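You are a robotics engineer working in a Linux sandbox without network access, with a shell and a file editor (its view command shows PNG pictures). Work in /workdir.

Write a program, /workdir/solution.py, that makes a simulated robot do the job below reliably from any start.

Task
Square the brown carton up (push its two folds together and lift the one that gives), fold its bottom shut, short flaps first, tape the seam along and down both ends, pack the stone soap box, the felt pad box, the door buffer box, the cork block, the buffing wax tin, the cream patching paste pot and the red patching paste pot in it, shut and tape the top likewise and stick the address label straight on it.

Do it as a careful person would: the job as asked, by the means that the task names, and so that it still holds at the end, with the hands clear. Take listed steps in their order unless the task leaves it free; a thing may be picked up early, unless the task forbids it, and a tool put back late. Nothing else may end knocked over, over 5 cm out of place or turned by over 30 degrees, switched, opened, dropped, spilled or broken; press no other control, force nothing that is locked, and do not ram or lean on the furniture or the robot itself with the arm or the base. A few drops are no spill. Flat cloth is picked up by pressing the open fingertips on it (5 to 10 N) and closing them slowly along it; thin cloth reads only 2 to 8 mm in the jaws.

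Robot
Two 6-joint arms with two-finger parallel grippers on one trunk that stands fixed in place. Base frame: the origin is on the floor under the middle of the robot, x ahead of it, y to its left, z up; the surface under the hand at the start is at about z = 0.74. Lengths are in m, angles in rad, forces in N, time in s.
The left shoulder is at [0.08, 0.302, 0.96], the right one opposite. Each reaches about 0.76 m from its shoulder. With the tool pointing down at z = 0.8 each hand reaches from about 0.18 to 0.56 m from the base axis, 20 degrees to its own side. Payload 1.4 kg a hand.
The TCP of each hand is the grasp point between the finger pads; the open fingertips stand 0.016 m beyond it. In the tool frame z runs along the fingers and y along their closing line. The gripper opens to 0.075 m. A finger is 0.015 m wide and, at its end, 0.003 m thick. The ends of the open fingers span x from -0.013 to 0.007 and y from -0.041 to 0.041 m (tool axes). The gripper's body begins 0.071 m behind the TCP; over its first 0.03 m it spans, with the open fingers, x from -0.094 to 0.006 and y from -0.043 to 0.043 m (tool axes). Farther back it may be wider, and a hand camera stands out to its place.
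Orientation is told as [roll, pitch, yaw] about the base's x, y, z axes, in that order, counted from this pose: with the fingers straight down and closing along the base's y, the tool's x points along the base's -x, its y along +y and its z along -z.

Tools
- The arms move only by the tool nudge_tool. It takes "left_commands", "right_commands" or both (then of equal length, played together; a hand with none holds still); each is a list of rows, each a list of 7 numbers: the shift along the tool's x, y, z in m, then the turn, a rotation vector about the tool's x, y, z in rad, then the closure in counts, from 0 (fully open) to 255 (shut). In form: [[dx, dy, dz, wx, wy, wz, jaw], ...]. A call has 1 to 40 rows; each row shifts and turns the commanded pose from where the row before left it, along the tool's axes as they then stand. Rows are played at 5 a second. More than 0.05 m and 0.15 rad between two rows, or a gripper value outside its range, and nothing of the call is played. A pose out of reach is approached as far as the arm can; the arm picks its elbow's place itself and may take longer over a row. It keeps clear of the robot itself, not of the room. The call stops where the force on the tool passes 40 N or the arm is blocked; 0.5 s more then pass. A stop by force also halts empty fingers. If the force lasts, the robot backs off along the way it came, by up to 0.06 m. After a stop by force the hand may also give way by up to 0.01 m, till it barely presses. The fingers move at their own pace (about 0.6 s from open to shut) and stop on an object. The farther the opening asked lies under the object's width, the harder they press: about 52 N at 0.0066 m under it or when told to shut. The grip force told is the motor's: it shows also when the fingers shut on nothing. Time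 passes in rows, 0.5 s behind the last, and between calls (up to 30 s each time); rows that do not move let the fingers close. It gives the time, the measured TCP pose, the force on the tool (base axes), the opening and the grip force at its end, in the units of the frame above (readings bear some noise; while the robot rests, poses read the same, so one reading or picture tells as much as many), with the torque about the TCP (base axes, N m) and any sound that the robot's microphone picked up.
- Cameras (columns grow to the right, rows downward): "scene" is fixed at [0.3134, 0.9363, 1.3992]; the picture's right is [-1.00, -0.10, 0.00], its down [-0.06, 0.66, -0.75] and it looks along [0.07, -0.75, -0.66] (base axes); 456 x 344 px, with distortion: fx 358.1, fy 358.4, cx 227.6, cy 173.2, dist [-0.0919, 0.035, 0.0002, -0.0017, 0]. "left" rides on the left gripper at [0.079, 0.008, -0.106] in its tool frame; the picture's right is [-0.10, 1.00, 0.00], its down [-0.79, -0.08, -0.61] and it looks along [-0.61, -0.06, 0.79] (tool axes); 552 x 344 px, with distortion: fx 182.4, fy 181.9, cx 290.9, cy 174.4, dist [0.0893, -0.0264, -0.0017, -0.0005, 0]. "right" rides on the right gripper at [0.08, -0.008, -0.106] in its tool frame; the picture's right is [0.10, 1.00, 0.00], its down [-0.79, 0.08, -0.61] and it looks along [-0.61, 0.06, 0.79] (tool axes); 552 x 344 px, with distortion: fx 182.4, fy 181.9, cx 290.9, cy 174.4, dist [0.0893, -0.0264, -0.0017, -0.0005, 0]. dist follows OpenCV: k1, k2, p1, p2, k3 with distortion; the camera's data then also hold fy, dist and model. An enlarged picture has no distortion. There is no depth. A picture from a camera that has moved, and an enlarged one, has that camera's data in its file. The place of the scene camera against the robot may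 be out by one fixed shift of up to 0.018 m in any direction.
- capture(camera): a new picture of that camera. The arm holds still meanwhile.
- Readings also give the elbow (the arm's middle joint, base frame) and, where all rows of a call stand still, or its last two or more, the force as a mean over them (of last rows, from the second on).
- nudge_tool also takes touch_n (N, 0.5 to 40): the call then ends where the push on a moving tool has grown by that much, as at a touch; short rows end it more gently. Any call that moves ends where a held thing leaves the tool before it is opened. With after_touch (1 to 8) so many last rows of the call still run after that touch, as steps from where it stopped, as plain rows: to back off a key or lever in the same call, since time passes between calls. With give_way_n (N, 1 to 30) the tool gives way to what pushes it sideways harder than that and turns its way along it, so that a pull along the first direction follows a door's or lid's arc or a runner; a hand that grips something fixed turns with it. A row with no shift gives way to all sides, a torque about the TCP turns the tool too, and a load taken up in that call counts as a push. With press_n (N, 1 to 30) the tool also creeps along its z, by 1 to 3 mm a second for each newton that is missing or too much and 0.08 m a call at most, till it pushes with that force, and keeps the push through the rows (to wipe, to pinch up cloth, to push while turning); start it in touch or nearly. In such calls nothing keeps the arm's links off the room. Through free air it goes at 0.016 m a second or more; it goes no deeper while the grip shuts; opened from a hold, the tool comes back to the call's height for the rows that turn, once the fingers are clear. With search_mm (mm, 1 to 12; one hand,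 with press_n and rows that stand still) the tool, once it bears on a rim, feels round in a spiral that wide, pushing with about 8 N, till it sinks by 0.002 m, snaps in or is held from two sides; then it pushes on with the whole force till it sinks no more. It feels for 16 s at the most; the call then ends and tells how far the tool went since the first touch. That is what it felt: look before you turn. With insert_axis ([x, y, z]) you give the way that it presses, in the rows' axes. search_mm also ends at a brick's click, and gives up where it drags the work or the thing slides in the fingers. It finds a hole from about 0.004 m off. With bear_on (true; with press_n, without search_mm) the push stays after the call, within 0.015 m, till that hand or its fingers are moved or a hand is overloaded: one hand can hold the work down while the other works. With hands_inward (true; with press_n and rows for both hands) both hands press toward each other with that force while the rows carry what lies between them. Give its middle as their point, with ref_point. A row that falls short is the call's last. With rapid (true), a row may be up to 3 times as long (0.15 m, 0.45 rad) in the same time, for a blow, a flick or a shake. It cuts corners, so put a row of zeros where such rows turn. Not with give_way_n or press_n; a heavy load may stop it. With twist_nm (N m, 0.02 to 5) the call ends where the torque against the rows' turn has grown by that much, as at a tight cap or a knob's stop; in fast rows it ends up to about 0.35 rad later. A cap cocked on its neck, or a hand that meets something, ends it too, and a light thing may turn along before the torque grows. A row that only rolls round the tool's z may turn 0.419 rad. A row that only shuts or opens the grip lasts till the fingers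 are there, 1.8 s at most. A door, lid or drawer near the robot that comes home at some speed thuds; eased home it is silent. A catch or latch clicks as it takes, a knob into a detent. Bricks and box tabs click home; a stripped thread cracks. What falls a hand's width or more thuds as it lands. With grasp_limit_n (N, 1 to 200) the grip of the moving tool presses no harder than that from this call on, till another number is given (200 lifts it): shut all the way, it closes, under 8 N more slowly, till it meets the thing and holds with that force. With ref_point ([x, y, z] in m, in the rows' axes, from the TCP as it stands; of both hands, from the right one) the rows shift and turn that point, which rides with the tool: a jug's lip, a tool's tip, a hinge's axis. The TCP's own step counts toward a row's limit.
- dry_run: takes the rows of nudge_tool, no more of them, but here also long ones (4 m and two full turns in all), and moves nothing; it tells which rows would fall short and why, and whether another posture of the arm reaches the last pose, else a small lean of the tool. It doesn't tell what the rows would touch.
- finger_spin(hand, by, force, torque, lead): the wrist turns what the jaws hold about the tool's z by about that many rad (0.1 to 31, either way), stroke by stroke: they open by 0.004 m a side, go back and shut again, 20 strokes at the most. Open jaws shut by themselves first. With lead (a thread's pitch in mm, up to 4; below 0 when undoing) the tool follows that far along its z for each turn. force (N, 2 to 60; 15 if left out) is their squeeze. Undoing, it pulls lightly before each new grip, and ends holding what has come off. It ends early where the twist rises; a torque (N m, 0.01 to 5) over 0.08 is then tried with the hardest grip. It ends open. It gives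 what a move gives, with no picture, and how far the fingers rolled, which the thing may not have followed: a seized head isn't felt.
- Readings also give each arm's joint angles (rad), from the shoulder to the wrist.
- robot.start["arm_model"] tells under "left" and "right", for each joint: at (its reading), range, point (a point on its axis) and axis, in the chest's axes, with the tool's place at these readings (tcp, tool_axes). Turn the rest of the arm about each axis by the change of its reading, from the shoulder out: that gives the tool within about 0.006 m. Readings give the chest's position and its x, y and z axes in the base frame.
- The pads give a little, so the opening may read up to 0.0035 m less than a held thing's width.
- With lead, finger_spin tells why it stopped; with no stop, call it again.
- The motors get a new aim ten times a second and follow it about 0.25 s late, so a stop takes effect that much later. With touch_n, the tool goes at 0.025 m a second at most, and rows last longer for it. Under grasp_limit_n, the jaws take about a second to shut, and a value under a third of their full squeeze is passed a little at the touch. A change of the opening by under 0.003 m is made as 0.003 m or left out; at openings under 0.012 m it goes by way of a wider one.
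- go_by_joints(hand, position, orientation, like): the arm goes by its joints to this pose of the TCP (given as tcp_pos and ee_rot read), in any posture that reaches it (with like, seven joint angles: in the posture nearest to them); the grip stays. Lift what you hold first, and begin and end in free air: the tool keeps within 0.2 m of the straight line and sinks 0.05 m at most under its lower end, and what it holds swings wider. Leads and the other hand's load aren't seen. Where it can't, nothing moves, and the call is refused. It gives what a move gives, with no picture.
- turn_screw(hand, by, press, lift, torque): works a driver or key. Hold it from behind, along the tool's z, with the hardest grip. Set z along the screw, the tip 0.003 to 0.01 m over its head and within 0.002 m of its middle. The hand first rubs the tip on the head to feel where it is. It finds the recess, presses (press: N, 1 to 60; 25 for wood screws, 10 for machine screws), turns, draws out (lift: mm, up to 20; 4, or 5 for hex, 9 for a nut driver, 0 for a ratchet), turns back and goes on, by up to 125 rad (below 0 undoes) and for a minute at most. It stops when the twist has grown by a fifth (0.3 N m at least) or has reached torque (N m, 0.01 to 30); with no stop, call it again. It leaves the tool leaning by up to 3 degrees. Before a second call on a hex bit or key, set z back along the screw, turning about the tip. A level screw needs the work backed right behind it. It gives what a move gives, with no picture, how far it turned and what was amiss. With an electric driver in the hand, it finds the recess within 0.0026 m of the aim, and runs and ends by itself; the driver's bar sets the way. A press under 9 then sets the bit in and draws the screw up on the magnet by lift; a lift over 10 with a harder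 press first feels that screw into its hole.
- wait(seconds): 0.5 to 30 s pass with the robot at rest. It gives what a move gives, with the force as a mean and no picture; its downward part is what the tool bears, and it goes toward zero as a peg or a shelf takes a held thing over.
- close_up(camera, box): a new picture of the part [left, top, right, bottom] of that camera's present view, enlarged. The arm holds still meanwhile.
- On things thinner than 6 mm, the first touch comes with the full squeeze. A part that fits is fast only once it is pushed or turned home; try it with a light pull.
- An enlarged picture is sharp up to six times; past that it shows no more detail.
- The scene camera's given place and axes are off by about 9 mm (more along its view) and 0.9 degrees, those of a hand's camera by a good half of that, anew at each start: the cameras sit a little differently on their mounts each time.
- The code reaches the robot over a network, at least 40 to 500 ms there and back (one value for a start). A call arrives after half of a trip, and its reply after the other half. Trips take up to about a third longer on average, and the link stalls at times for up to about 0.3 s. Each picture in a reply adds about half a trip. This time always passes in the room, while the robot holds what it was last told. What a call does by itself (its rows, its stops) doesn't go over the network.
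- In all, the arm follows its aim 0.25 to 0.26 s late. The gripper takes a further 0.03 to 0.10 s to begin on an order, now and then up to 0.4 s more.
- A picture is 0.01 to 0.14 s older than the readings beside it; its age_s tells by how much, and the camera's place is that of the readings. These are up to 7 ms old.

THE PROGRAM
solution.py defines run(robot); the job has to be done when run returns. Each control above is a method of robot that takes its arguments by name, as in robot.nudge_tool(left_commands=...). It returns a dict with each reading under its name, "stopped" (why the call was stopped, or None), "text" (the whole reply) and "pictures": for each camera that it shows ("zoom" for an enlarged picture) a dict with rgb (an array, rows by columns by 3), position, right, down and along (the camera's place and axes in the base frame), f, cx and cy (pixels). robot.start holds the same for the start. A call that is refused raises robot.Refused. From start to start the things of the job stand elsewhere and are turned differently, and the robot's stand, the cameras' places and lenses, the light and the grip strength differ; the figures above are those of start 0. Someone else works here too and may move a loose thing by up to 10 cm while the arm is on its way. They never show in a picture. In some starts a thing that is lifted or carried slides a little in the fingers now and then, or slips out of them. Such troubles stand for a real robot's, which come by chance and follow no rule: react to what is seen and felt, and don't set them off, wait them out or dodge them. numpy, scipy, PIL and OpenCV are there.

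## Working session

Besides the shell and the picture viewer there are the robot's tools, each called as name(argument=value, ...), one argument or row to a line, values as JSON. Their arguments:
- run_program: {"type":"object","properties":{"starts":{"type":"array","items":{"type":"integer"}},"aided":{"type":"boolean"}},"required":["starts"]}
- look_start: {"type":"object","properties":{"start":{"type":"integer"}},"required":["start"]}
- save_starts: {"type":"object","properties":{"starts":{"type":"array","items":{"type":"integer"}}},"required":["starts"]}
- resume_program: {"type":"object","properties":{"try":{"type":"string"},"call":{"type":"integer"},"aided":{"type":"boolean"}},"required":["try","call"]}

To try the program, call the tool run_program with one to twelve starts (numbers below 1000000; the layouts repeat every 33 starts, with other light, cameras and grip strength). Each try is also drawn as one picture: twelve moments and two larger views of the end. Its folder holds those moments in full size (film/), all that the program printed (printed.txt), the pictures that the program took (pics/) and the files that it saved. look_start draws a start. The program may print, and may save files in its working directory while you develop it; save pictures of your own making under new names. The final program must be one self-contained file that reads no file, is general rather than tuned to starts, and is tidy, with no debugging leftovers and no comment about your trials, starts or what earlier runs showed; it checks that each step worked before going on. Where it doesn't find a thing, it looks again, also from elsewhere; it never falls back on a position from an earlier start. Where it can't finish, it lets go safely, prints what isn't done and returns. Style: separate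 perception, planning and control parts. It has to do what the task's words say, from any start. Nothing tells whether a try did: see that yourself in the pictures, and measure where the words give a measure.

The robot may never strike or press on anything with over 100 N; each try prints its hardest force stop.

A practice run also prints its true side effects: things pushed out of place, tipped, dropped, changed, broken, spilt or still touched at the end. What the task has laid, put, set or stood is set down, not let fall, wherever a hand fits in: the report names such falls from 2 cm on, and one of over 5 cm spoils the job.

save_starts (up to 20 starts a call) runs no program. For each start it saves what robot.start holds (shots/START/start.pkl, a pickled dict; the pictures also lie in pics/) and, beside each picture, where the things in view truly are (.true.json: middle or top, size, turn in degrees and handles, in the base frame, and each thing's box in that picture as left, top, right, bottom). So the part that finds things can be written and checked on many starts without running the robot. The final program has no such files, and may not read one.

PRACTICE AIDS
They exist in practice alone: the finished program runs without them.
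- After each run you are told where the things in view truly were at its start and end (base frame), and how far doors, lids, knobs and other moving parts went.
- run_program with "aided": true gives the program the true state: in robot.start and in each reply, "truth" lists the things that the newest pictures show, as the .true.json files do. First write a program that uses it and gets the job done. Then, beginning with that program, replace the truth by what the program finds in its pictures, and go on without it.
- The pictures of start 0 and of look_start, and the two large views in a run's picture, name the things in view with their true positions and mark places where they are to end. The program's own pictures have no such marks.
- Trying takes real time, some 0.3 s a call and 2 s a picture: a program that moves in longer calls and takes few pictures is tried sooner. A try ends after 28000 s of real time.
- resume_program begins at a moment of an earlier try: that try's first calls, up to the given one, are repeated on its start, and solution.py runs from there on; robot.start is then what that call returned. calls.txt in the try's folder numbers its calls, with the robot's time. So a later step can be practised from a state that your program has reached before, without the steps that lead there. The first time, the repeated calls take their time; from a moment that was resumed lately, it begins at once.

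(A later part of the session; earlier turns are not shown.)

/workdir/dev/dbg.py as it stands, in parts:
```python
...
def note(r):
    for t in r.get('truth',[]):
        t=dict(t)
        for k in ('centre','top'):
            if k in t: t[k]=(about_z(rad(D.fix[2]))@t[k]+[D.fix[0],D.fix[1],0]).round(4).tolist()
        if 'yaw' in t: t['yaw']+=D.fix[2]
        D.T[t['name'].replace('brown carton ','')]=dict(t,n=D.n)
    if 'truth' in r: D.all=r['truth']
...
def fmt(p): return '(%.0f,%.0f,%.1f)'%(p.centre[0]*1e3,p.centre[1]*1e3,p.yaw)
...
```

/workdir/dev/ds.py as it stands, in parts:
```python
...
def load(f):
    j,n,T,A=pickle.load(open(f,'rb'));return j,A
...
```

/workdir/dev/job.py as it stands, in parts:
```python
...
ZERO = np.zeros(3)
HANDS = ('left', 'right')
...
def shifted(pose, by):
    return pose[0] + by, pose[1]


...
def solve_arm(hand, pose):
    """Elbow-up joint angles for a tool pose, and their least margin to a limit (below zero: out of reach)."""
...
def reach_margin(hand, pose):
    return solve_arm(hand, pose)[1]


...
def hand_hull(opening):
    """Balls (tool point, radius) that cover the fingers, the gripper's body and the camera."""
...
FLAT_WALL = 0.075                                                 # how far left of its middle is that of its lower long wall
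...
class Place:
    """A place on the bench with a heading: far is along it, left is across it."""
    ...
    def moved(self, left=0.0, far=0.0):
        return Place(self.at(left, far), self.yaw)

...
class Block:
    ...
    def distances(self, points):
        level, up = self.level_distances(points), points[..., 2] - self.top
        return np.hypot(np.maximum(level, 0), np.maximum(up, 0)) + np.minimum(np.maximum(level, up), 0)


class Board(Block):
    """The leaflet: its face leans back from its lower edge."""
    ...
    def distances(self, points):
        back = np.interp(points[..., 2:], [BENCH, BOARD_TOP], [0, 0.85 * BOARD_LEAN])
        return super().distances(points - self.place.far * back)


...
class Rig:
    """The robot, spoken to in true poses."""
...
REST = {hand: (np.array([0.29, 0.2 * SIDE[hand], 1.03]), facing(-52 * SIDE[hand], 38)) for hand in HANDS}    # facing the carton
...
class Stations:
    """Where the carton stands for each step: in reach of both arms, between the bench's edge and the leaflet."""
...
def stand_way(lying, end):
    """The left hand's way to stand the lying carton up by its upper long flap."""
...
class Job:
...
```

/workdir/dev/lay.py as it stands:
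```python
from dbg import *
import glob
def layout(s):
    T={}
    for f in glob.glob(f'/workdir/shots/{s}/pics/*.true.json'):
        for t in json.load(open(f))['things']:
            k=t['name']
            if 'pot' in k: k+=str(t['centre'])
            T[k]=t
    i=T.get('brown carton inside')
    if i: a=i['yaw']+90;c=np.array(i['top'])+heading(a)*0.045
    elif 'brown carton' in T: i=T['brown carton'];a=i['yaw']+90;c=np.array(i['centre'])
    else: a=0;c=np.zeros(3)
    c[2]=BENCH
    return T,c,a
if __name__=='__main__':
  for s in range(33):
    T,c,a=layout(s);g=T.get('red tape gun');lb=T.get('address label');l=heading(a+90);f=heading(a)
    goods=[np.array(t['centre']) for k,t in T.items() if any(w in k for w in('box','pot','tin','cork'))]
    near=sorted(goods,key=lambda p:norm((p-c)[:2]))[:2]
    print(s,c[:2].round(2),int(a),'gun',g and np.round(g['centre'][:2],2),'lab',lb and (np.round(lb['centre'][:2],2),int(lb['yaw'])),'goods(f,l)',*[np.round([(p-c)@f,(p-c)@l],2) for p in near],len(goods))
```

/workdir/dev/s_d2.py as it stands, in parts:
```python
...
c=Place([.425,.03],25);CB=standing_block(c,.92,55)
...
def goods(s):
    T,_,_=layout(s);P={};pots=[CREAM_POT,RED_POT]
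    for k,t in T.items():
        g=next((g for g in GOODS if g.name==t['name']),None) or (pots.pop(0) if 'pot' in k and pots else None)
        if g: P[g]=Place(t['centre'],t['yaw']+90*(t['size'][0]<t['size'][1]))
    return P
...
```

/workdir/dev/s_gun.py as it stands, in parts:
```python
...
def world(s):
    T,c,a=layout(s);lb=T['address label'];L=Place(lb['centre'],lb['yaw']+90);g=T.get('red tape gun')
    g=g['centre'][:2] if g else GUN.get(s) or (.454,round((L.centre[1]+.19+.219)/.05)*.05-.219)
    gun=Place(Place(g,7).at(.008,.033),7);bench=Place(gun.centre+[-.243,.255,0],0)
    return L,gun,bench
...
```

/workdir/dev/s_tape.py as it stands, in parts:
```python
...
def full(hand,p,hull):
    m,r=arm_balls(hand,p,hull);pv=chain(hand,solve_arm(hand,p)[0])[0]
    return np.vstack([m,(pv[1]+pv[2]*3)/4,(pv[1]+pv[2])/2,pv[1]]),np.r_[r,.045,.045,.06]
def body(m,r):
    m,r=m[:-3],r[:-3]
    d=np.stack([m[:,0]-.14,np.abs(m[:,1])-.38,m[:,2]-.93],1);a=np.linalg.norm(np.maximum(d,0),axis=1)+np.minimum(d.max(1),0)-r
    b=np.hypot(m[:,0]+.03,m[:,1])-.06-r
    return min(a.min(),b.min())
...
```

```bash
               (-0.015, -0.12), (-0.039, -0.19), (-0.015, -0.19)]
    spots = [Place((x, y), yaw) for x in np.arange(0.26, 0.6, 0.015) for y in np.arange(-0.66, -0.34, 0.015) for yaw in range(20, 101, 10)]
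    spots.sort(key=lambda spot: norm(spot.centre[:2] - (0.42, -0.42)) + abs(spot.yaw - 65) / 500)
    for room in (0.03, 0.02, 0.01):
        for spot in spots:
            points = np.array([spot.at(*point) for point in outline])
            if (points[:, 1].max() > -0.29 or on_bench(bench, spot.centre) < 0.03 + room or
                    min(block.level_distances(points).min() for block in blocks) < room):
                continue
            poses = [shifted(handle_pose(spot, to_work), Z * up) for to_work in (False, True) for up in (0, 0.09)]
            if all(ease('right', pose) > 7 * room and clearance('right', pose, hand_hull(GUN_OPENING), blocks) > 0.003 for pose in poses):
                return spot
    return None


def roller_pose(''',
"FOLD_OPENING = 0.022","FOLD_OPENING, GUN_OPENING, LABEL_OPENING = 0.022, 0.065, 0.04",
'''def flap_pinch(carton, rim):
    """The left hand from above on the standing near flap."""
    return carton.at(0, -HALF_WIDTH, rim + FLAP - 0.02), facing(carton.yaw - 90, 30)


''','''def peel_way(label, tilt, side):
    """The right hand's way to the label's free end, and on with it off the feeder; side is that of its camera."""
    pose = with_point(label.at(0, 0.013 - LABEL_LENGTH / 2, FEEDER_TOP),
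                      pointing(label.far * cosd(tilt) - Z * sind(tilt), label.left * side))
    return [backed(pose, 0.045), pose] + [shifted(pose, (Z - label.far / 2) * up) for up in (0.02, 0.06, 0.12)]


def lay_way(carton, side):
    """The right hand's way that sets the hanging label's end on the near top flap, and lays the rest down from there."""
    axes, free = pointing(carton.left * cosd(32) - Z * sind(32), -carton.far * side), LABEL_LENGTH - 0.012
    way = [with_point(carton.at(LABEL_LENGTH / 2 - free * cosd(angle), LABEL_ACROSS, RIM['top'] + CARD / 2 + free * sind(angle)), axes)
           for angle in np.linspace(43, 4, 13)]
    return [shifted(way[0], Z * 0.03)] + way


def label_grip(label, carton):
    """The tilt and the side with which the right hand can both take the label and lay it."""
    def margin(grip):
        return min(ease('right', pose) for pose in peel_way(label, *grip) + lay_way(carton, grip[1]))

    return max(itertools.product((40, 48, 55, 32), (1, -1)), key=lambda grip: min(margin(grip), 0.15))


def rub_pose(carton, along, up, lean):
    """The left hand's fingertips over the label."""
    return with_point(carton.at(along, LABEL_ACROSS, RIM['top'] + CARD / 2 + up), pointing(-Z - carton.left * tand(lean), carton.left))


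''',
"FAR_TILT = -49 ","LABEL_ACROSS = -0.032             # the label's middle from the seam\nFAR_TILT = -49 ")
s=open('src/50_planning.py').read()
s=s.rstrip()+'''


def view_poses(hand, point, distance, pitch):
    """Poses from which the hand's camera sees a point from different sides."""
    radial = bearing(point - shoulder_of(hand))
    return [within_reach(hand, view_pose(point, facing(radial + turn, pitch), distance)) for turn in (0, -40, 40)]

'''
open('src/50_planning.py','w').write(s)
E
cat > src/60_job.py <<'E'

# ======================================================================================================================
# The job
# ======================================================================================================================

class Hands:
    """The single moves of the job. Each raises Stopped where the robot is halted."""

    def __init__(self, rig):
        self.rig = rig
        self.blocks = {}      # what stands on the bench
        self.held = {}        # by hand, balls that cover what it holds

    def travel(self, hand, pose, opening=None):
        """A path through free air to this pose, round the things on the bench."""
        path = self.rig.path(hand)
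        hull = hand_hull(max(path.opening, opening or 0, self.rig.width(hand)))
        if hand in self.held:
            hull = np.vstack([hull, self.held[hand]])
        for via in clear_way(hand, path.pose, pose, hull, [TRUNK, *self.blocks.values()]):
            path.swing(via, opening=opening, push=ZERO)
        return path

    def go(self, opening=None, **poses):
        """Through free air to these poses, starting anew where the way is cut short."""
        for tries_left in (2, 1, 0):
            try:
                return self.rig.play(*[self.travel(hand, pose, opening) for hand, pose in poses.items()])
            except Stopped as stop:
                if isinstance(stop, Dropped) or not tries_left:
                    raise

    def emptied(self, hand):
        self.held.pop(hand, None)
        self.rig.arms[hand].carried, self.rig.arms[hand].push_point = [], TIP

    def back_off(self):
        """After a stop: ease all pushes, let go of the carton, and draw the hands back from it."""
        rig = self.rig
        for hand in HANDS:
            path = rig.path(hand)
            pinching = hand not in self.held and path.opening < rig.width(hand) - 0.001
            path.hold(3, push=ZERO, opening=0.04 if pinching else None)
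            if path.pose[0][2] < 1.0:
                path.line(within_reach(hand, shifted(backed(path.pose, 0.03), Z * 0.03)), step=0.012)
            try:
                rig.play(path, grasp_limit_n=FULL_GRIP)
            except Stopped:
                continue

    def drag_flat(self, start, end):
        rig = self.rig
        paths = []
        for hand in HANDS:
            way = drag_way(hand, start, end)
            path = rig.path(hand).line(shifted(way[0], Z * 0.012)).line(way[0], rows=2).hold(2, push=-Z * 5)
            for pose in way[1:]:
                path.line(pose, rows=1 + int(norm(end.centre - start.centre) / 0.1))
            paths.append(path.hold().hold(push=ZERO).by(Z * 0.06))
        rig.play(*paths)

    def push_folds(self, flat, rise):
        """Push the folds together and lift the right one half way. Returns its poses by angle, or None if it didn't give."""
        rig = self.rig
        stop = with_point(flat.at(FLAT_HALF + 0.008, 0, BENCH), facing(flat.yaw, 0, -35), TIP + Y * 0.003)
        beside = shifted(fold_way(flat, -FOLD_HEIGHT)(2), -flat.left * 0.014)

        def span():
            return norm(rig.tip('left') - rig.tip('right'))

        rig.play(self.travel('left', shifted(stop, Z * 0.04), 0).line(stop, rows=4).hold(2, push=-Z * 3),
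                 self.travel('right', shifted(beside, Z * 0.04), FOLD_OPENING).line(beside, rows=4).hold(2, push=-Z * 5))
        at_fold = fold_way(flat.moved(0.012), np.clip(rig.miss('right')[2], -0.006, 0.004) - 0.0015 + rise)
        rig.play(rig.path('right').hold(push=ZERO).line(shifted(at_fold(2), -flat.left * 0.024), rows=2)
                 .by(flat.left * 0.004, rows=2))
        rig.settle('right', tolerance=0.001)
        rig.play(rig.path('right').line(shifted(at_fold(2), flat.left * 0.014), rows=8))
        rig.play(rig.path('left').hold(3, push=-Z * 2 - flat.left * 7),
                 rig.path('right').line(at_fold(2), rows=3, push=flat.left * 7))
        flat_span, gave = span(), False
        if rig.miss('right') @ flat.left < 0.009:
            left, right = rig.path('left'), rig.path('right')
            for angle, squeeze in ((2, 14), (2, 21), (3, 28), (4, 30), (6, 30), (8, 28), (10, 24), (12, 20), (14, 17),
                                   (17, 14), (21, 11), (25, 9), (30, 8), (35, 7), (40, 7), (45, 7)):
                left.hold(push=-Z * 2 - flat.left * squeeze)
                right.through([at_fold(angle)], push=flat.left * squeeze - Z * np.interp(angle, [10, 40], [0, 2]))
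            rig.play(left, right)
            gave = 0.014 < flat_span - span() < 0.04
        if gave:
            return at_fold
        rig.play(rig.path('left').hold(8, push=ZERO).by(flat.left * 0.01 + Z * 0.04),
                 rig.path('right').line(shifted(at_fold(4), -flat.left * 0.005), rows=8, push=ZERO).by(-flat.left * 0.02)
                 .by(Z * 0.04))
        return None

    def raise_walls(self, flat, at_fold):
        """Go on from half way until the walls stand, and take the left hand away."""
        rig = self.rig
        left, right = rig.path('left'), rig.path('right')
        for angle in range(50, 95, 5):
            squeeze = np.interp(angle, [45, 60, 90], [6, 4, 2.5])
            left.hold(push=-Z * 2 - flat.left * squeeze)
            right.through([at_fold(angle)], push=flat.left * squeeze - Z * np.interp(angle, [40, 80], [2, 6]))
        rig.play(left, right)
        rig.play(rig.path('left').by(flat.left * 0.015 + Z * 0.01, rows=3, push=ZERO).by(flat.left * 0.06 + Z * 0.14))

    def set_walls(self, flat, at_fold, first):
        """Hold the walls past square until their creases have set."""
        rig = self.rig
        rig.play(rig.path('right').through([at_fold(angle) for angle in np.arange(first + 5, OVERBEND + 3, 4.8)], push=-Z * 4))
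        rig.wait(15)
        right = rig.path('right').through([at_fold(angle) for angle in np.linspace(OVERBEND, 100, 8)], push=-Z * 2)
        rig.play(right.hold(2, push=ZERO).by(Z * 0.03 - flat.left * 0.02, step=0.012))

    def stand_up(self, lying, end):
        """Take the lying carton by its upper long flap and stand it with that end up."""
        rig = self.rig
        way = stand_way(lying, end)
        self.go(0.06, left=shifted(way[0], lying.left * 0.02 - lying.far * 0.06))
        rig.play(rig.path('left').line(way[0], step=0.015).line(way[1], rows=3, opening=0.02).line(way[2], rows=4, opening=0),
                 grasp_limit_n=30)
        path = rig.path('left')
        for pose in way[3:]:
            path.line(pose, step=0.02, turn=0.08)
        rig.play(path.hold(2, push=-Z * 2).hold(push=ZERO))
        rig.play(rig.path('left').hold(3, opening=0.04).line(backed(way[-1], 0.06), step=0.02), grasp_limit_n=FULL_GRIP)

    def clamp(self, steps, grip, squeeze):
        """Take the carton by its end walls between the fingertips of both hands, and move it through the steps."""
        rig = self.rig
        ways = clamp_ways(steps, grip)
        outward = {hand: steps[0][0].left * SIDE[hand] for hand in HANDS}
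        self.go(0, **{hand: shifted(ways[hand][0], outward[hand] * 0.03 + Z * 0.05) for hand in HANDS})
        rig.play(*[rig.path(hand).line(shifted(ways[hand][0], outward[hand] * 0.015)) for hand in HANDS])
        rig.settle(*HANDS)
        rig.play(*[rig.path(hand).line(ways[hand][0], rows=3).hold(4, push=-outward[hand] * squeeze) for hand in HANDS])
        paths = {hand: rig.path(hand) for hand in HANDS}
        for left, right, (_, tilt) in list(zip(ways['left'], ways['right'], steps))[1:]:
            inward = unit(right[0] + right[1] @ TIP - left[0] - left[1] @ TIP) * squeeze
            down = Z * np.interp(tilt, [20, 35, 85, 90], [0, 1.5, 1.5, 0])
            paths['left'].through([left], push=inward - down)
            paths['right'].through([right], push=-inward - down)
        for hand, path in paths.items():
            path.hold(2).hold(3, push=ZERO).by(steps[-1][0].left * SIDE[hand] * 0.025, rows=3).by(Z * 0.06)
        rig.play(*paths.values())

    def fold_pair(self, carton, short, peak, seconds):
        """Both hands bend two opposite flaps together, so that their pushes cancel, and hold them to set the creases.

        The arms are much softer than the creases are even, so each push is adjusted to how far its flap has come."""
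        rig = self.rig
        rests = [carton.angles[name] for name in (SHORT_FLAPS if short else LONG_FLAPS)]
        rest = min(rests) if peak > 0 else max(rests)
        sense, last = np.sign(peak - rest), abs(peak - rest)
        flaps = {hand: Flap(hand, carton.place, RIM[carton.end], short, rest, sense) for hand in HANDS}
        effort = {hand: 1.0 for hand in HANDS}

        def along(hand, turns, shares):
            path = rig.path(hand)
            for turn, share in zip(turns, shares):
                pose, push = flaps[hand].touch(turn)
                path.through([pose], push=push * share * effort[hand])
            return path

        first = {hand: shifted(flaps[hand].touch(0)[0], flaps[hand].outward * sense * 0.018) for hand in HANDS}
        self.go(0, **{hand: shifted(first[hand], Z * 0.045) for hand in HANDS})
        rig.play(*[rig.path(hand).line(first[hand]) for hand in HANDS])
        rig.settle(*HANDS)
        rig.play(*[rig.path(hand).line(flaps[hand].touch(0)[0], rows=3) for hand in HANDS])
        aimed, target = 0, 20
        for _ in range(16):
            turns = np.linspace(aimed, target, int(abs(target - aimed) / 5) + 2)[1:]
            rig.play(*[along(hand, turns, np.ones(len(turns))) for hand in HANDS])
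            aimed = target
            reached = {hand: flaps[hand].turn_at(rig.tip(hand), aimed) for hand in HANDS}
            behind = min(reached.values())
            if aimed == last and behind > last - (6 if peak > 120 else 10):
                break
            for hand in HANDS:
                effort[hand] = np.clip(effort[hand] + 0.012 * (aimed - reached[hand]), 0.5, 1.7)
            target = np.clip(behind + (15 if behind < 45 else 28), aimed, last)
        rig.wait(seconds)
        turns = np.linspace(aimed, aimed - (70 if peak > 120 else 45), 10)[1:]
        rig.play(*[along(hand, turns, np.linspace(0.6, 0, 9) ** 2).by(Z * 0.06) for hand in HANDS])

    def lift_good(self, grasp, place):
        """From just over it. Returns whether the good is in the hand."""
        rig = self.rig
        pose = grasp.taking(place)
        rig.play(rig.path('left').line(pose, step=0.012))
        rig.settle('left', tolerance=0.003)
        rig.play(rig.path('left').hold(6, opening=0), grasp_limit_n=30)
        if abs(rig.width('left') - grasp.span) > 0.007:
            rig.play(rig.path('left').hold(3, opening=OPEN).line(hover(pose), step=0.012))
            return False
        self.held['left'], rig.arms['left'].carried = grasp.hull(), [(Z * GOOD_WEIGHT, TIP)]
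        rig.play(rig.path('left').line(hover(hover(pose)), rows=5))
        return True

    def set_down(self, grasp, pose):
        rig = self.rig
        self.go(left=hover(pose))
        rig.settle('left')
        rig.arms['left'].carried = []
        rig.play(rig.path('left').line(shifted(pose, -Z * 0.001), step=0.008).hold(2).hold(3, opening=min(OPEN, grasp.span + 0.02))
                 .line(hover(pose), step=0.015))
        self.emptied('left')

    def put_in(self, grasp, carton):
        rig = self.rig
        way = SLOTS[grasp.good].way(carton, grasp)
        self.go(left=way[0])
        rig.play(rig.path('left').line(way[1], step=0.02))
        rig.settle('left')
        rig.arms['left'].carried = []
        path = rig.path('left')
        for pose in way[2:]:
            path.line(pose, step=0.01, turn=0.06)
        rig.play(path.hold(2))
        path = rig.path('left').hold(3, opening=grasp.span + 0.009).line(backed(way[-1], 0.02), rows=3)
        for pose in way[-3::-1]:
            path.line(pose, step=0.02)
        rig.play(path)
        self.emptied('left')

    def lift_gun(self, gun, to_work):
        """From over it. Returns whether the gun is in the hand."""
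        rig = self.rig
        pose = handle_pose(gun, to_work)
        rig.play(rig.path('right').line(shifted(pose, Z * 0.045)))
        rig.settle('right')
        rig.play(rig.path('right').line(pose, step=0.015).hold(3, opening=0), grasp_limit_n=FULL_GRIP)
        if abs(rig.width('right') - 0.022) > 0.005:
            rig.play(rig.path('right').hold(3, opening=GUN_OPENING).by(Z * 0.09))
            return False
        self.held['right'], rig.arms['right'].carried = gun_hull(to_work), [(Z * GUN_WEIGHT, on_gun(-0.01, 0, to_work))]
        rig.play(rig.path('right').by(Z * 0.04, rows=5))
        return True

    def lay_gun(self, gun, to_work):
        rig = self.rig
        pose = handle_pose(gun, to_work)
        self.go(right=shifted(pose, Z * 0.04))
        rig.settle('right', tolerance=0.003)
        rig.play(rig.path('right').line(pose, step=0.008))
        self.emptied('right')
        rig.play(rig.path('right').hold(3).hold(3, opening=GUN_OPENING).by(Z * 0.09))

    def run_tape(self, carton, top):
        """With the gun in hand: up the right wall, along the seam and down the left wall.

        The tape only sticks where the roller bears on it, so the left hand holds the flaps down and the carton still."""
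        rig = self.rig
        end = HALF_LENGTH + CARD / 2 + ROLLER
        rig.arms['right'].push_point = on_gun(*ROLLER_AT)

        def roll(*stations):
            """Through stations (along, height over the top, tilt, push along, push down). Returns where the roller is."""
            path = rig.path('right')
            for along, height, tilt, push, down in stations:
                path.line(roller_pose(carton, along, top + height, tilt), step=0.008, turn=0.06,
                          push=carton.left * push - Z * down)
            rig.play(path)
            position, axes = rig.pose('right')
            roller = position + axes @ on_gun(*ROLLER_AT)
            return (roller - carton.centre) @ carton.left, roller[2] - top

        self.go(right=roller_pose(carton, -0.2, top + 0.035, 5))
        rig.play(self.travel('left', seam_pose(carton, 0.07, top + 0.07), 0.05),
                 self.travel('right', roller_pose(carton, -end - 0.03, top - TAIL, 0)))
        rig.settle(*HANDS)
        rig.play(rig.path('left').line(seam_pose(carton, 0.07, top + 0.04)).line(seam_pose(carton, 0.07, top), rows=8, push=-Z * 14))
        wall, _ = roll((-end, -TAIL, 0, 0, 0), (-end, -TAIL, 0, 3, 0), (-end, -TAIL, 0, 6, 0))
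        wall, _ = roll((wall, -0.014, 0, 6, 0), (wall, -0.008, 0, 3, 0), (wall, -0.004, 0, 0.5, 0))
        _, level = roll((wall, 0.014, 0, 0, 0), (wall + 0.02, 0.015, 0, 0, 0), (wall + 0.02, ROLLER, 0, 0, 4),
                        (wall + 0.022, ROLLER, 0, 0.5, 8))
        _, level = roll((wall + 0.05, level, 0, 1, 9), (-0.03, level, 0, 1, 10))
        steady = steady_pose(carton, top)
        rig.play(rig.path('left').hold(3, push=ZERO).line(backed(rig.arms['left'].goal, 0.04), opening=0)
                 .swing(shifted(steady, Z * 0.04)).line(steady, rows=4).hold(5, push=-Z * 20))
        wall += 2 * end
        _, level = roll((0.03, level, -18, 0.5, 9), (wall - 0.035, level, FAR_TILT, 0.5, 8))
        roll((wall - 0.016, level, FAR_TILT, 0, 6.5))
        roll((wall - 0.016, level, FAR_TILT, 0, 2), (wall - 0.016, level, FAR_TILT, 0, 0), (wall, level - 0.002, FAR_TILT, 0, 0),
             (wall + 0.002, level - 0.02, FAR_TILT, 0, 1))
        wall, _ = roll((wall, level - 0.02, FAR_TILT, -3, 1), (wall, level - 0.02, FAR_TILT, -6, 1))
        roll((wall, level - ROLLER - TAIL, FAR_TILT, -6, 1))
        roll((wall, level - ROLLER - TAIL, FAR_TILT, -2, 0), (wall + 0.01, level - ROLLER - TAIL, FAR_TILT, 0, 0))
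        rig.play(rig.path('right').line(roller_pose(carton, wall + 0.01, top + 0.05, -15), step=0.015)
                 .line(roller_pose(carton, 0, top + 0.08, 0)))
        rig.play(rig.path('left').hold(3, push=ZERO).by(Z * 0.03).line(backed(shifted(steady, Z * 0.03), 0.06)),
                 rig.path('right').line(roller_pose(carton, -0.15, top + 0.09, 5)))

    def peel_label(self, way):
        rig = self.rig
        rig.play(rig.path('right').line(way[1], step=0.01))
        rig.settle('right')
        rig.play(rig.path('right').hold(6, opening=0), grasp_limit_n=20)
        self.held['right'] = np.array([[0, 0, 0.06, 0.04], [0, 0, 0.1, 0.04]])
        rig.play(rig.path('right').line(way[2], rows=6).line(way[3], rows=8).line(way[4], rows=8))

    def lay_label(self, carton, way):
        """The right hand lays the label down; the left one presses it on, holds it while the right lets go, and rubs it."""
        rig = self.rig

        def pressing(path, along):
            return path.line(rub_pose(carton, along, 0.008, 20), rows=2).line(rub_pose(carton, along, 0, 20), rows=2).hold(3, push=-Z * 8)

        def dab(path, *alongs):
            for along in alongs:
                pressing(path, along).hold(2, push=ZERO).by(Z * 0.008, rows=2)
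            return path

        rig.play(self.travel('right', way[0]), self.travel('left', rub_pose(carton, 0.11, 0.08, 20), LABEL_OPENING))
        rig.settle(*HANDS)
        rig.play(rig.path('right').line(way[1], rows=5).through(way[2:]))
        rig.play(pressing(dab(rig.path('left').line(rub_pose(carton, 0.045, 0.012, 20)), 0.045, 0.022, 0), 0.02))
        rig.play(rig.path('right').hold(3, opening=0.014).by(Z * 0.005, rows=2).by(Z * 0.004 - carton.left * 0.04, rows=8)
                 .by((Z - carton.left) * 0.05), grasp_limit_n=FULL_GRIP)
        self.emptied('right')
        path = dab(rig.path('left').hold(2, push=ZERO).by(Z * 0.008, rows=2), -0.012, -0.03, -0.048)
        path.line(rub_pose(carton, -0.052, 0.008, 55)).by(-Z * 0.008, rows=2).hold(2, push=-Z * 7)
        rig.play(path.line(rub_pose(carton, 0.052, 0, 55), step=0.005).hold(2, push=ZERO).by(Z * 0.06))


E
cat > src/70_flow.py <<'E'
class Job:
    """The steps of the job. Each looks at what it has done, and tries again where that falls short."""

    def __init__(self, robot):
        self.rig = Rig(robot)
        self.hands = Hands(self.rig)
        self.places = {}                                  # of the goods on the bench, the flat carton, the gun and the label
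        self.eyes = self.bench = self.stations = self.carton = self.gun_home = self.gun_spot = None

    def note(self, thing, place):
        """Remember where a thing is; with None, that it isn't on the bench."""
        self.places.pop(thing, None)
        self.hands.blocks.pop(thing, None)
        if place:
            self.places[thing], self.hands.blocks[thing] = place, block_of(thing, place)

    def blocks_but(self, *things):
        return [block for thing, block in self.hands.blocks.items() if thing not in things]

    def attempt(self, move, *arguments):
        """Make a move whose result is looked at anyway, backing off if it is halted."""
        try:
            return move(*arguments)
        except Stopped:
            return self.hands.back_off()

    # Looking ----------------------------------------------------------------------------------------------------------

    def survey(self):
        rig = self.rig
        calibration = Calibration(rig.arms)
        for poses in [[(pose[:3], facing(0, *pose[3:])) for pose in pair] for pair in SURVEY] + [REST.values()]:
            self.hands.go(**dict(zip(HANDS, poses)))
            for hand in HANDS:
                calibration.add(rig.look(hand))
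                if sum(mark[0] == hand for mark in calibration.marks) < 4:
                    calibration.add_fingers(rig.look(hand, FINGER_BOX))
        if calibration.solve() > 0.0015:
            raise Trouble("the hand cameras' pictures of the bench don't agree")
        for hand in HANDS:
            rig.arms[hand].goal = rig.pose(hand)
        self.eyes = Eyes(rig, calibration.views)
        self.take_stock([self.eyes.sight_of(view) for view in calibration.views])

    def take_stock(self, sights):
        self.bench, board = find_bench(sights).place, find_board(sights)
        if board.edges > 0.4:
            self.hands.blocks['board'] = Board(board.place)
        self.stations = Stations(self.bench, self.hands.blocks['board'].front if board.edges > 0.4 else np.inf)
        for thing, place in find_things(FIGURES, sights, []).items():
            self.note(thing, place)
        for thing in FIGURES:
            if thing not in self.places:
                self.search(thing)

    def search(self, thing):
        """Look for a thing where it last was, from several sides, and then all over the bench."""
        hand = 'right' if thing in ('gun', 'label') else 'left'
        poses = view_poses(hand, self.places[thing].centre, 0.38, 25) if thing in self.places else []
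        for x, y in ((0.42, 0.42), (0.66, 0.45), (0.66, 0.12), (0.42, 0.08), (0.5, -0.15)):
            poses.append(view_poses(hand, np.array([x, y * SIDE[hand], BENCH]), 0.38, 25)[0])
        self.hands.go(**{other: ASIDE[other] for other in HANDS if other != hand})
        known, sights = [place for other, place in self.places.items() if other != thing], []
        for pose in poses:
            self.hands.go(**{hand: pose})
            sights.append(self.eyes.look(hand))
            found = find_things([thing], sights, known)
            if found:
                return self.note(thing, found[thing])
        raise Trouble(f"the {thing} can't be found")

    def still_there(self, thing, *hands):
        """Look at a thing from where these hands are. Returns whether it is as it was, and else finds it anew."""
        figure, old = FIGURES[thing], self.places[thing]
        found = fit(figure.shape, [self.eyes.look(hand) for hand in hands], old, 0.02, min(figure.swing, 15))
        if found.sure:
            self.note(thing, found.place)
            return found.place.near(old, 0.008, 8)
        self.search(thing)
        return False

    def see_carton(self, *expected, **unknown):
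        """Find the carton in the best fitting of the expected states; unknown gives ranges for some of its angles."""
        self.note('flat', None)
        blocks = {('carton', i): carton.block() for i, carton in enumerate(expected)}
        self.hands.blocks.pop('carton', None)
        self.hands.blocks.update(blocks)
        middle = expected[0].place.at(z=(BENCH + expected[0].block().top) / 2)
        for turn, radius, reach, swing in ((0, 0.22, 0.035, 14), (1, 0.33, 0.12, 40), (2, 0.33, 0.16, 90)):
            self.hands.go(0, **{hand: view_poses(hand, middle, 0.45, 35)[turn] if turn else REST[hand] for hand in HANDS})
            sights = [self.eyes.look(hand, middle, radius) for hand in HANDS]
            carton, found = max((fit_carton(carton, sights, reach, swing, {} if i else unknown) for i, carton in enumerate(expected)),
                                key=lambda pair: pair[1].score)
            if found.edges > 0.45:
                for name in blocks:
                    del self.hands.blocks[name]
                self.carton, self.hands.blocks['carton'] = carton, carton.block()
                return
        raise Trouble("the carton can't be made out")

    # The goods and the gun --------------------------------------------------------------------------------------------

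    def move_good(self, good, to_pack, keep_clear=()):
        """Pack a good, or set it down where it is handier and off these blocks.

        Returns False if there is no way to do that now; else the good's place, or its being gone, tells how it went."""
        blocks, spot = self.blocks_but(good), None
        grasp = find_grasp(good, self.places[good], blocks, to_pack)
        if grasp and not to_pack:
            spot = find_spot(grasp, self.stations.spots, blocks, list(keep_clear), True)
            spot = spot or keep_clear and find_spot(grasp, self.stations.spots, blocks, list(keep_clear), False)
        if not grasp or not (to_pack or spot):
            return False
        self.hands.go(grasp.opening, left=hover(grasp.taking(self.places[good])))
        self.rig.settle('left')
        try:
            if self.still_there(good, 'left') and self.hands.lift_good(grasp, self.places[good]):
                self.note(good, None)
                if to_pack:
                    self.hands.put_in(grasp, self.carton.place)
                else:
                    self.hands.set_down(grasp, spot[1])
                    self.note(good, spot[0])
        except Dropped:
            self.hands.emptied('left')
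            self.note(good, Place(self.rig.tip('left'), 0))
            self.search(good)
        return True

    def take_gun(self, to_work):
        for _ in range(4):
            self.hands.go(GUN_OPENING, right=shifted(handle_pose(self.places['gun'], to_work), Z * 0.09))
            if self.still_there('gun', 'right') and self.hands.lift_gun(self.places['gun'], to_work):
                gun = self.places['gun']
                self.note('gun', None)
                return gun
        raise Trouble("the tape gun can't be taken up")

    def lay_gun(self, place, to_work):
        self.hands.lay_gun(place, to_work)
        self.note('gun', place)

    def make_room(self):
        """Lay the gun aside so that it can be taken up for work, and clear the middle of the bench of goods."""
        self.gun_spot = find_gun_spot(self.bench, self.blocks_but('gun'))
        if self.gun_spot is None:
            raise Trouble('there is no room to turn the tape gun')
        self.gun_home = self.take_gun(False)
        self.lay_gun(self.gun_spot, False)
        self.hands.go(right=ASIDE['right'])
        zones = [self.stations.room] + [block_of('flat', self.places['flat'].toward(self.stations.flat, part)) for part in (0.3, 0.65)]
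        for _ in range(14):
            in_the_way = [good for good in GOODS
                          if min(zone.level_distances(good.outline(self.places[good], BENCH)).min() for zone in zones) < 0.003]
            if not in_the_way:
                return
            if not any(self.move_good(good, False, zones) for good in in_the_way):
                break
        raise Trouble("the goods can't be cleared out of the carton's way")

    # The carton -------------------------------------------------------------------------------------------------------

    def bring_flat(self):
        """Slide the flat carton to where both hands reach its folds."""
        for _ in range(6):
            start, end = self.places['flat'], self.stations.flat
            self.hands.go(0, **{hand: shifted(drag_way(hand, start, end)[0], Z * 0.1) for hand in HANDS})
            if not self.still_there('flat', *HANDS):
                continue
            if self.places['flat'].near(end, 0.02, 6):
                return self.places['flat']
            self.attempt(self.hands.drag_flat, self.places['flat'], end)
            self.note('flat', end)
        raise Trouble("the flat carton can't be brought within reach")

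    def square_up(self):
        hands = self.hands
        for rise in (0, -0.002, 0.002, -0.001, 0.001, -0.0035, 0.0035):
            flat = self.bring_flat()
            at_fold = self.attempt(hands.push_folds, flat, rise)
            if at_fold:
                break
        else:
            raise Trouble('neither fold gives')
        hands.raise_walls(flat, at_fold)
        hands.set_walls(flat, at_fold, 90)
        lying = Carton(flat.moved(FLAT_WALL + 0.012), 'bottom', True)
        for _ in range(3):
            self.see_carton(lying, shear=(-30, 15))
            lying = self.carton
            shear = lying.angles['shear']
            if shear > -6:
                return
            flat = lying.place.moved(-FLAT_WALL - HALF_WIDTH * tand(shear))
            at_fold = fold_way(flat, 0)
            hands.go(FOLD_OPENING, left=ASIDE['left'], right=shifted(at_fold(90 + shear), Z * 0.03 - flat.left * 0.02))
            self.rig.play(self.rig.path('right').line(at_fold(90 + shear), step=0.01).hold(2, push=-Z * 4))
            hands.set_walls(flat, at_fold, 90 + shear)
        raise Trouble("the carton doesn't stay square")

    def stand_up(self):
        for _ in range(3):
            lying = self.carton
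            self.attempt(self.hands.stand_up, lying.place, self.stations.fold)
            self.see_carton(Carton(self.stations.fold, 'bottom', False, shear=lying.angles['shear']), lying,
                            shear=(-10, 10), far=(-20, 20))
            if not self.carton.lying:
                return
        raise Trouble("the carton can't be stood up")

    def slide_to(self, place, distance=0.015, degrees=6):
        for _ in range(4):
            carton = self.carton
            if carton.place.near(place, distance, degrees):
                return
            self.attempt(self.hands.clamp, slide_steps(carton.place, place), (0, RIM[carton.end] - BENCH - 0.045),
                         9 if carton.end == 'top' else 7)
            self.see_carton(carton.changed(place), carton)
        raise Trouble("the carton can't be slid into place")

    def fold(self, flaps, peak, seconds, rest, enough):
        """Bend two flaps to a peak, from which they spring back to about rest, until both stay past enough."""
        for _ in range(3):
            self.attempt(self.hands.fold_pair, self.carton, flaps == SHORT_FLAPS, peak, seconds)
            self.see_carton(self.carton.changed(**dict.fromkeys(flaps, rest)),
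                            **dict.fromkeys(flaps, (min(rest - 25, 0), max(rest + 25, 0))))
            if all(self.carton.angles[name] / enough > 1 for name in flaps):
                return
        raise Trouble("the flaps don't stay where they are bent")

    def fold_shut(self):
        self.slide_to(self.stations.fold if self.carton.end == 'bottom' else self.stations.pack, 0.03, 9)
        self.fold(SHORT_FLAPS, 151, 20, 90, 78)
        self.slide_to(self.stations.tape)
        self.fold(LONG_FLAPS, 92, 4, 52, 35)

    def tape(self):
        for _ in range(2):
            carton = self.carton
            self.hands.go(left=ASIDE['left'])
            spot = self.take_gun(True)
            self.attempt(self.hands.run_tape, carton.place, RIM[carton.end] + CARD / 2)
            self.lay_gun(spot, True)
            self.see_carton(carton.changed(far=90, near=90), **dict.fromkeys(LONG_FLAPS, (30, 92)))
            if self.taped():
                return
            self.slide_to(self.stations.tape)
        raise Trouble("the tape doesn't lie along the seam and down both ends")

    def taped(self):
        carton = self.carton
        place, top = carton.place, RIM[carton.end]
        self.hands.go(**{hand: end_view(hand, place, top) for hand in HANDS})
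        covers = tape_cover(carton, [self.eyes.look(hand, place.at(0.05 * SIDE[hand], 0, top - 0.02), 0.16) for hand in HANDS])
        return min(covers) > 0.7 and min(carton.angles[name] for name in LONG_FLAPS) > 78

    def turn_over(self):
        """Two quarter turns away from the robot bring the open top up."""
        pack = self.stations.pack
        for _ in range(5):
            carton = self.carton
            if carton.lying:
                grip, edge, pivot = (-0.098, 0.12), WALL / 2 + CARD, self.stations.rolls[1]
                end, after = pack.moved(0, -HALF_WIDTH - CARD / 2), Carton(pack, 'top', False)
            elif carton.end == 'bottom':
                grip, edge, pivot = (-0.118, 0.148), HALF_WIDTH + CARD / 2, self.stations.rolls[0]
                end, after = pivot, Carton(pivot.moved(0, FLAP + WALL / 2), 'top', True)
            else:
                return
            self.attempt(self.hands.clamp, roll_steps(carton.place.moved(0, edge), pivot, end, grip), grip, 7)
            self.see_carton(after, carton, shear=(-8, 8))
        raise Trouble("the carton can't be turned over")

    def pack(self):
        self.slide_to(self.stations.pack)
        self.fold(SHORT_FLAPS, -90, 6, -50, -30)
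        for _ in range(30):
            left = [good for good in GOODS if good in self.places]
            if not left:
                return
            ready = [good for good in left if SLOTS[good].on not in left]
            if not any(self.move_good(good, True) or self.move_good(good, False) for good in ready):
                break
            if any(good not in self.places for good in left):
                self.see_carton(self.carton)
                self.slide_to(self.stations.pack, 0.03, 9)
        raise Trouble('some goods are out of reach: ' + ', '.join(str(good) for good in GOODS if good in self.places))

    def put_gun_back(self):
        self.slide_to(self.stations.label)
        self.take_gun(False)
        self.lay_gun(self.gun_home, False)

    def stick_label(self):
        carton = self.carton.place
        for _ in range(4):
            tilt, side = label_grip(self.places['label'], carton)
            self.hands.go(LABEL_OPENING, right=view_poses('right', self.places['label'].at(z=FEEDER_TOP), 0.2, 30)[0])
            if not self.still_there('label', 'right'):
                continue
            way = peel_way(self.places['label'], tilt, side)
            self.hands.go(right=way[0])
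            self.rig.settle('right')
            self.eyes.look('right')
            self.hands.peel_label(way)
            self.eyes.look('right')
            self.hands.lay_label(carton, lay_way(carton, side))
            self.see_carton(self.carton)
            return
        raise Trouble("the label can't be taken")

    def let_go(self):
        """Set down what a hand holds, and take both hands clear."""
        self.hands.back_off()
        self.hands.go(**ASIDE)


def run(robot):
    job = Job(robot)
    steps = [('find the things', job.survey), ('make room', job.make_room), ('square the carton up', job.square_up),
             ('stand it up', job.stand_up), ('fold its bottom shut', job.fold_shut), ('tape the bottom', job.tape),
             ('turn it over', job.turn_over), ('pack it', job.pack), ('fold its top shut', job.fold_shut),
             ('tape the top', job.tape), ('put the tape gun back', job.put_gun_back), ('stick the label on', job.stick_label)]
    for i, (_, step) in enumerate(steps):
        try:
            step()
        except (Trouble, robot.Refused) as trouble:
            print(f'Stopped: {trouble}. Not done: ' + ', '.join(what for what, _ in steps[i:]) + '.')
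            break
    job.let_go()
E
python3 - <<'E'
s=open('/workdir/src/50_planning.py').read()
s=s.rstrip()+'''


def end_view(hand, carton, top):
    """The pose from which a hand's camera sees the shut carton's seam and the end wall on its own side."""
    point, inward = carton.at(HALF_LENGTH * SIDE[hand] * 0.6, 0, top - 0.01), carton.yaw - 90 * SIDE[hand]
    return easiest(hand, ([view_pose(point, facing(inward + turn, 35), 0.3)] for turn in (0, -20, 20, -35, 35, -50, 50)))[0]

'''
open('/workdir/src/50_planning.py','w').write(s)
E
python3 dev/build.py; python3 -c "
import sys;sys.path.insert(0,'dev');import job"
```

```text
(no output)
```

```bash
cd /workdir/dev; cat > dryall.py <<'E'
from dbg import *
from s_tape import full,body
from s_gun import world
from s_d2 import goods
from lay import layout
import copy,collections
BOARD={0:(.677,.025,-5),1:(.729,.078,0),2:(.735,.099,-1.3),3:(.728,-.159,.3),4:(.709,.064,1.6),5:(.719,.075,-2.8),6:(.626,-.13,11.2),7:(.769,.103,2.7),8:(.746,-.039,5.1),9:(.73,-.088,.9),10:(.82,.085,2)}
RIG=pickle.load(open('/workdir/runs/083_start33/ck_survey.pkl','rb'))[0].rig
class W: rows=0;bad=None;job=None;width=0
def dplay(s,*paths,**k):
    fr=sys._getframe(1)
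    while fr.f_code.co_name in('go','attempt','<listcomp>'): free=True;fr=fr.f_back
    free=sys._getframe(1).f_code.co_name=='go'
    n=max(len(p.rows) for p in paths);hh=bd=cl=9;W.rows+=n+4;H=W.job.hands;who=''
    for i in range(n):
        for p in paths:
            a=s.arms[p.hand];a.goal,a.opening,a.push=p.rows[min(i,len(p.rows)-1)]
        if i%2 and i<n-1: continue
        hull={h:np.vstack([hand_hull(s.arms[h].opening),H.held.get(h,np.zeros((0,4)))]) for h in HANDS}
        b=[full(h,s.arms[h].goal,hull[h]) for h in HANDS]
        hh=min(hh,(cdist(b[0][0],b[1][0])-b[0][1][:,None]-b[1][1]).min());bd=min(bd,*[body(m[:-2],r[:-2]) for m,r in b])
        for h,(m,r) in zip(HANDS,b):
            if h in [p.hand for p in paths]:
                for nm,B in H.blocks.items():
                    if free and 0<i<n-1 or nm=='board' or (nm in GOODS and fr.f_code.co_name not in('lift_good','set_down','put_in','move_good')) or (nm in('gun','label') and fr.f_code.co_name not in('lift_gun','take_gun','peel_label','lay_gun')):
                        d=(B.distances(m)-r).min()
                        if d<cl: cl,who=d,str(nm)[:8]
    m=min(reach_margin(p.hand,r[0]) for p in paths for r in p.rows);key=f'{fr.f_code.co_name}:{fr.f_lineno}'
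    for nm,v,lim in(('reach',m,.03),('hands',hh,.012),('body',bd,.005),('hit '+who,cl,-.002)):
        if v<lim: W.bad[key+' '+nm]=min(W.bad.get(key+' '+nm,9),round(float(v),3))
Rig.play=dplay;Rig.pose=lambda s,h:s.arms[h].goal;Rig.wait=lambda s,t:setattr(W,'rows',W.rows+5*t)
def width(s,h):
    L=sys._getframe(1).f_locals;n=sys._getframe(1).f_code.co_name
    return L['grasp'].span if n=='lift_good' else .022 if n=='lift_gun' else s.arms[h].opening
Rig.width=width
Job.still_there=lambda s,*a:True
class E:
    look=lambda *a:None
job.tape_cover=lambda *a:[1,1,1]
class F: score=edges=1;sure=True
job.fit_carton=lambda c,*a:(c,F)
def dry(s,stop=None):
    L,gun,bench=world(s);_,c,a=layout(s)
    if not c.any(): c,a=np.array([.5,.09,.74]),-28
    j=Job.__new__(Job);j.rig=copy.deepcopy(RIG);j.hands=Hands(j.rig);j.places={};j.carton=None;j.eyes=E();j.bench=bench;W.job=j;W.bad={};W.rows=0
    for h in HANDS: j.rig.arms[h].goal=REST[h];j.rig.arms[h].push=ZERO
    b=BOARD.get(s)
    if b: j.hands.blocks['board']=Board(Place(b[:2],b[2]))
    j.stations=Stations(bench,j.hands.blocks['board'].front if b else 9)
    for t,p in {**goods(s),'gun':gun,'label':L,'flat':Place(c,a).moved(-FLAT_WALL)}.items(): j.note(t,p)
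    t=time.time();o=''
    for g in GOODS:
        if g not in j.places: j.note(g,Place([.5,.6-.07*len(o)],0));o+='?'
    try:
        for f in(j.make_room,j.square_up,j.stand_up,j.fold_shut,j.tape,j.turn_over,j.pack,j.fold_shut,j.tape,j.put_gun_back,j.stick_label,j.let_go):
            f()
            if f.__name__==stop: break
    except Trouble as e: o+=' TROUBLE '+str(e)
    return j,o+' %ds cpu%.0f'%(W.rows/5,time.time()-t)
if __name__=='__main__':
    seen={}
    for s in map(int,sys.argv[1:]):
        j,o=dry(s);new={k:v for k,v in W.bad.items() if k not in seen or v<seen[k]-.004};seen.update(new)
        print(s,o,fmt(j.gun_spot) if getattr(j,'gun_spot',0) else '',new,flush=True)
E
timeout 550 python3 dryall.py 0 9
```

```text
Traceback (most recent call last):
  File "/workdir/dev/dryall.py", line 4, in <module>
    from s_d2 import goods
  File "/workdir/dev/s_d2.py", line 3, in <module>
    c=Place([.425,.03],25);CB=standing_block(c,.92,55)
                              ^^^^^^^^^^^^^^
NameError: name 'standing_block' is not defined
```

```bash
cd /workdir/dev; sed -i 's/^c=Place(\[.425,.03\],25);CB=.*$//' s_d2.py; timeout 550 python3 dryall.py 0 9
```

```text
0  761s cpu4 (305,-390,70.0) {'bring_flat:2178 reach': -0.007, 'stand_up:1805 reach': -0.341, 'stand_up:1805 body': -0.039, 'stand_up:1806 reach': -0.268, 'stand_up:1806 body': -0.029, 'clamp:1831 reach': -0.084, 'see_carton:2101 reach': 0.008, "see_carton:2101 hit ('carton": -0.021, 'taped:2264 reach': -0.384, 'clamp:1819 reach': -0.356, 'lay_label:2000 hands': 0.009, 'lay_label:2003 hands': -0.013, 'lay_label:2004 hands': -0.005}
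9  790s cpu4 (425,-420,60.0) {}
```

```bash
cd /workdir/dev; head -12 ../runs/051_start9/log.txt | cut -c1-200; cat > t.py <<'E'
from dbg import *
from s_tape import full,body
for x,y,a in((.46,.072,0),(.46,.05,0),(.48,.06,0),(.43,.06,0),(.46,.06,-10),(.46,.06,10),(.43,.06,-15),(.43,.06,15),(.43,.03,0)):
    l=Place([x,y],a);w=stand_way(l,Place([.42,0],14));w=[shifted(w[0],l.left*.02-l.far*.06)]+w
    print(x,y,a,[round(reach_margin('left',p),2) for p in w],[round(body(*[v[:-2] for v in full('left',p,hand_hull(.06))]),3) for p in w[:3]],np.degrees(solve_arm('left',w[0])[0]).round())
E
python3 t.py
```

```text
  !! margin left -0.08 [ 63.  23. 172. -93. 114. -75.]
#62 t=112 stand_up L[411,47,953] e[-1,-1,-2] F[-1,-1,-1] w3 W=90.3 |[464,38,774] y-89 t16
#63 t=118 stand_up L[493,33,971] e[2,3,-1] F[1,0,0] w3 W=88.9 |[343,-14,867] y-75 t90
#64 t=121 stand_up L[484,68,1011] e[1,0,-7] F[0,-1,-3] w40 W=88.9 |[343,-14,866] y-75 t90
#65 t=123 stand_up L[360,331,1031] e[0,1,1] F[3,0,3] w40 W=88.9 |[343,-14,866] y-75 t90
#66 t=123  L[360,331,1031] e[0,1,1] F[3,0,3] w40 R[359,-330,1033] e[-1,0,4] F[2,1,1] w22 W=88.9 |[343,-14,866] y-75 t90
CKPT t1 call 66 t 123.4
[0.4176 0.0046 0.74  ] 14.650000000000006
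#67 t=126  .8 L[378,190,973] e[0,2,-3] F[1,1,3] w0 R[408,-235,998] e[-2,-2,3] F[-7,1,-3] w0 W=88.9 |[343,-14,866] y-75 t90
#68 t=128 fold_pair L[382,151,959] e[-1,1,-3] F[-4,1,-2] w0 R[459,-143,965] e[0,-4,3] F[-6,0,-2] w0 W=88.9 |[343,-14,866] y-75 t90
#69 t=129 settle L[382,151,959] e[-1,1,-3] F[-5,0,-2] w0 R[458,-140,965] e[-1,-1,3] F[-8,-1,-3] w0 W=88.9 |[343,-14,866] y-75 t90
#70 t=130 settle L[385,150,962] e[2,0,0] F[-6,0,-2] w0 R[458,-139,963] e[-1,0,1] F[-8,-1,-2] w0 W=88.9 |[343,-14,866] y-75 t90
0.46 0.072 0 [-0.34, -0.06, 0.14, 0.32, 0.77, 1.01, 0.78, 0.58, 0.4, 0.47] [np.float64(-0.039), np.float64(-0.022), np.float64(0.001)] [  56.   28.  181. -107.  104.  -77.]
0.46 0.05 0 [-0.2, 0.0, 0.18, 0.37, 0.8, 1.02, 0.78, 0.58, 0.4, 0.47] [np.float64(-0.039), np.float64(-0.02), np.float64(0.003)] [ 60.  24. 177. -99. 109. -76.]
0.48 0.06 0 [-0.2, 0.02, 0.19, 0.41, 0.83, 1.0, 0.77, 0.58, 0.4, 0.47] [np.float64(-0.025), np.float64(-0.008), np.float64(0.013)] [ 52.  25. 177. -99. 101. -78.]
0.43 0.06 0 [-0.33, -0.09, 0.09, 0.26, 0.72, 1.03, 0.78, 0.58, 0.4, 0.47] [np.float64(-0.04), np.float64(-0.025), np.float64(-0.005)] [  68.   28.  182. -107.  117.  -74.]
0.46 0.06 -10 [-0.5, -0.07, 0.13, 0.33, 0.72, 0.86, 0.7, 0.58, 0.4, 0.47] [np.float64(-0.025), np.float64(-0.015), np.float64(0.009)] [  37.   34.  185. -117.   77.  -83.]
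0.46 0.06 10 [0.04, 0.1, 0.24, 0.4, 0.8, 1.13, 0.83, 0.58, 0.4, 0.47] [np.float64(-0.04), np.float64(-0.02), np.float64(0.002)] [ 70.  22. 169. -86. 128. -71.]
0.43 0.06 -15 [-0.93, -0.17, 0.03, 0.24, 0.67, 0.79, 0.67, 0.58, 0.4, 0.47] [np.float64(-0.03), np.float64(-0.024), np.float64(-0.001)] [  32.   56.  188. -141.   66.  -85.]
0.43 0.06 15 [0.19, 0.17, 0.29, 0.38, 0.77, 1.14, 0.86, 0.58, 0.4, 0.47] [np.float64(-0.045), np.float64(-0.024), np.float64(-0.003)] [ 80.  20. 164. -75. 143. -65.]
0.43 0.03 0 [-0.13, 0.01, 0.18, 0.34, 0.77, 1.05, 0.78, 0.58, 0.4, 0.47] [np.float64(-0.04), np.float64(-0.025), np.float64(-0.005)] [ 72.  23. 176. -95. 120. -73.]
```

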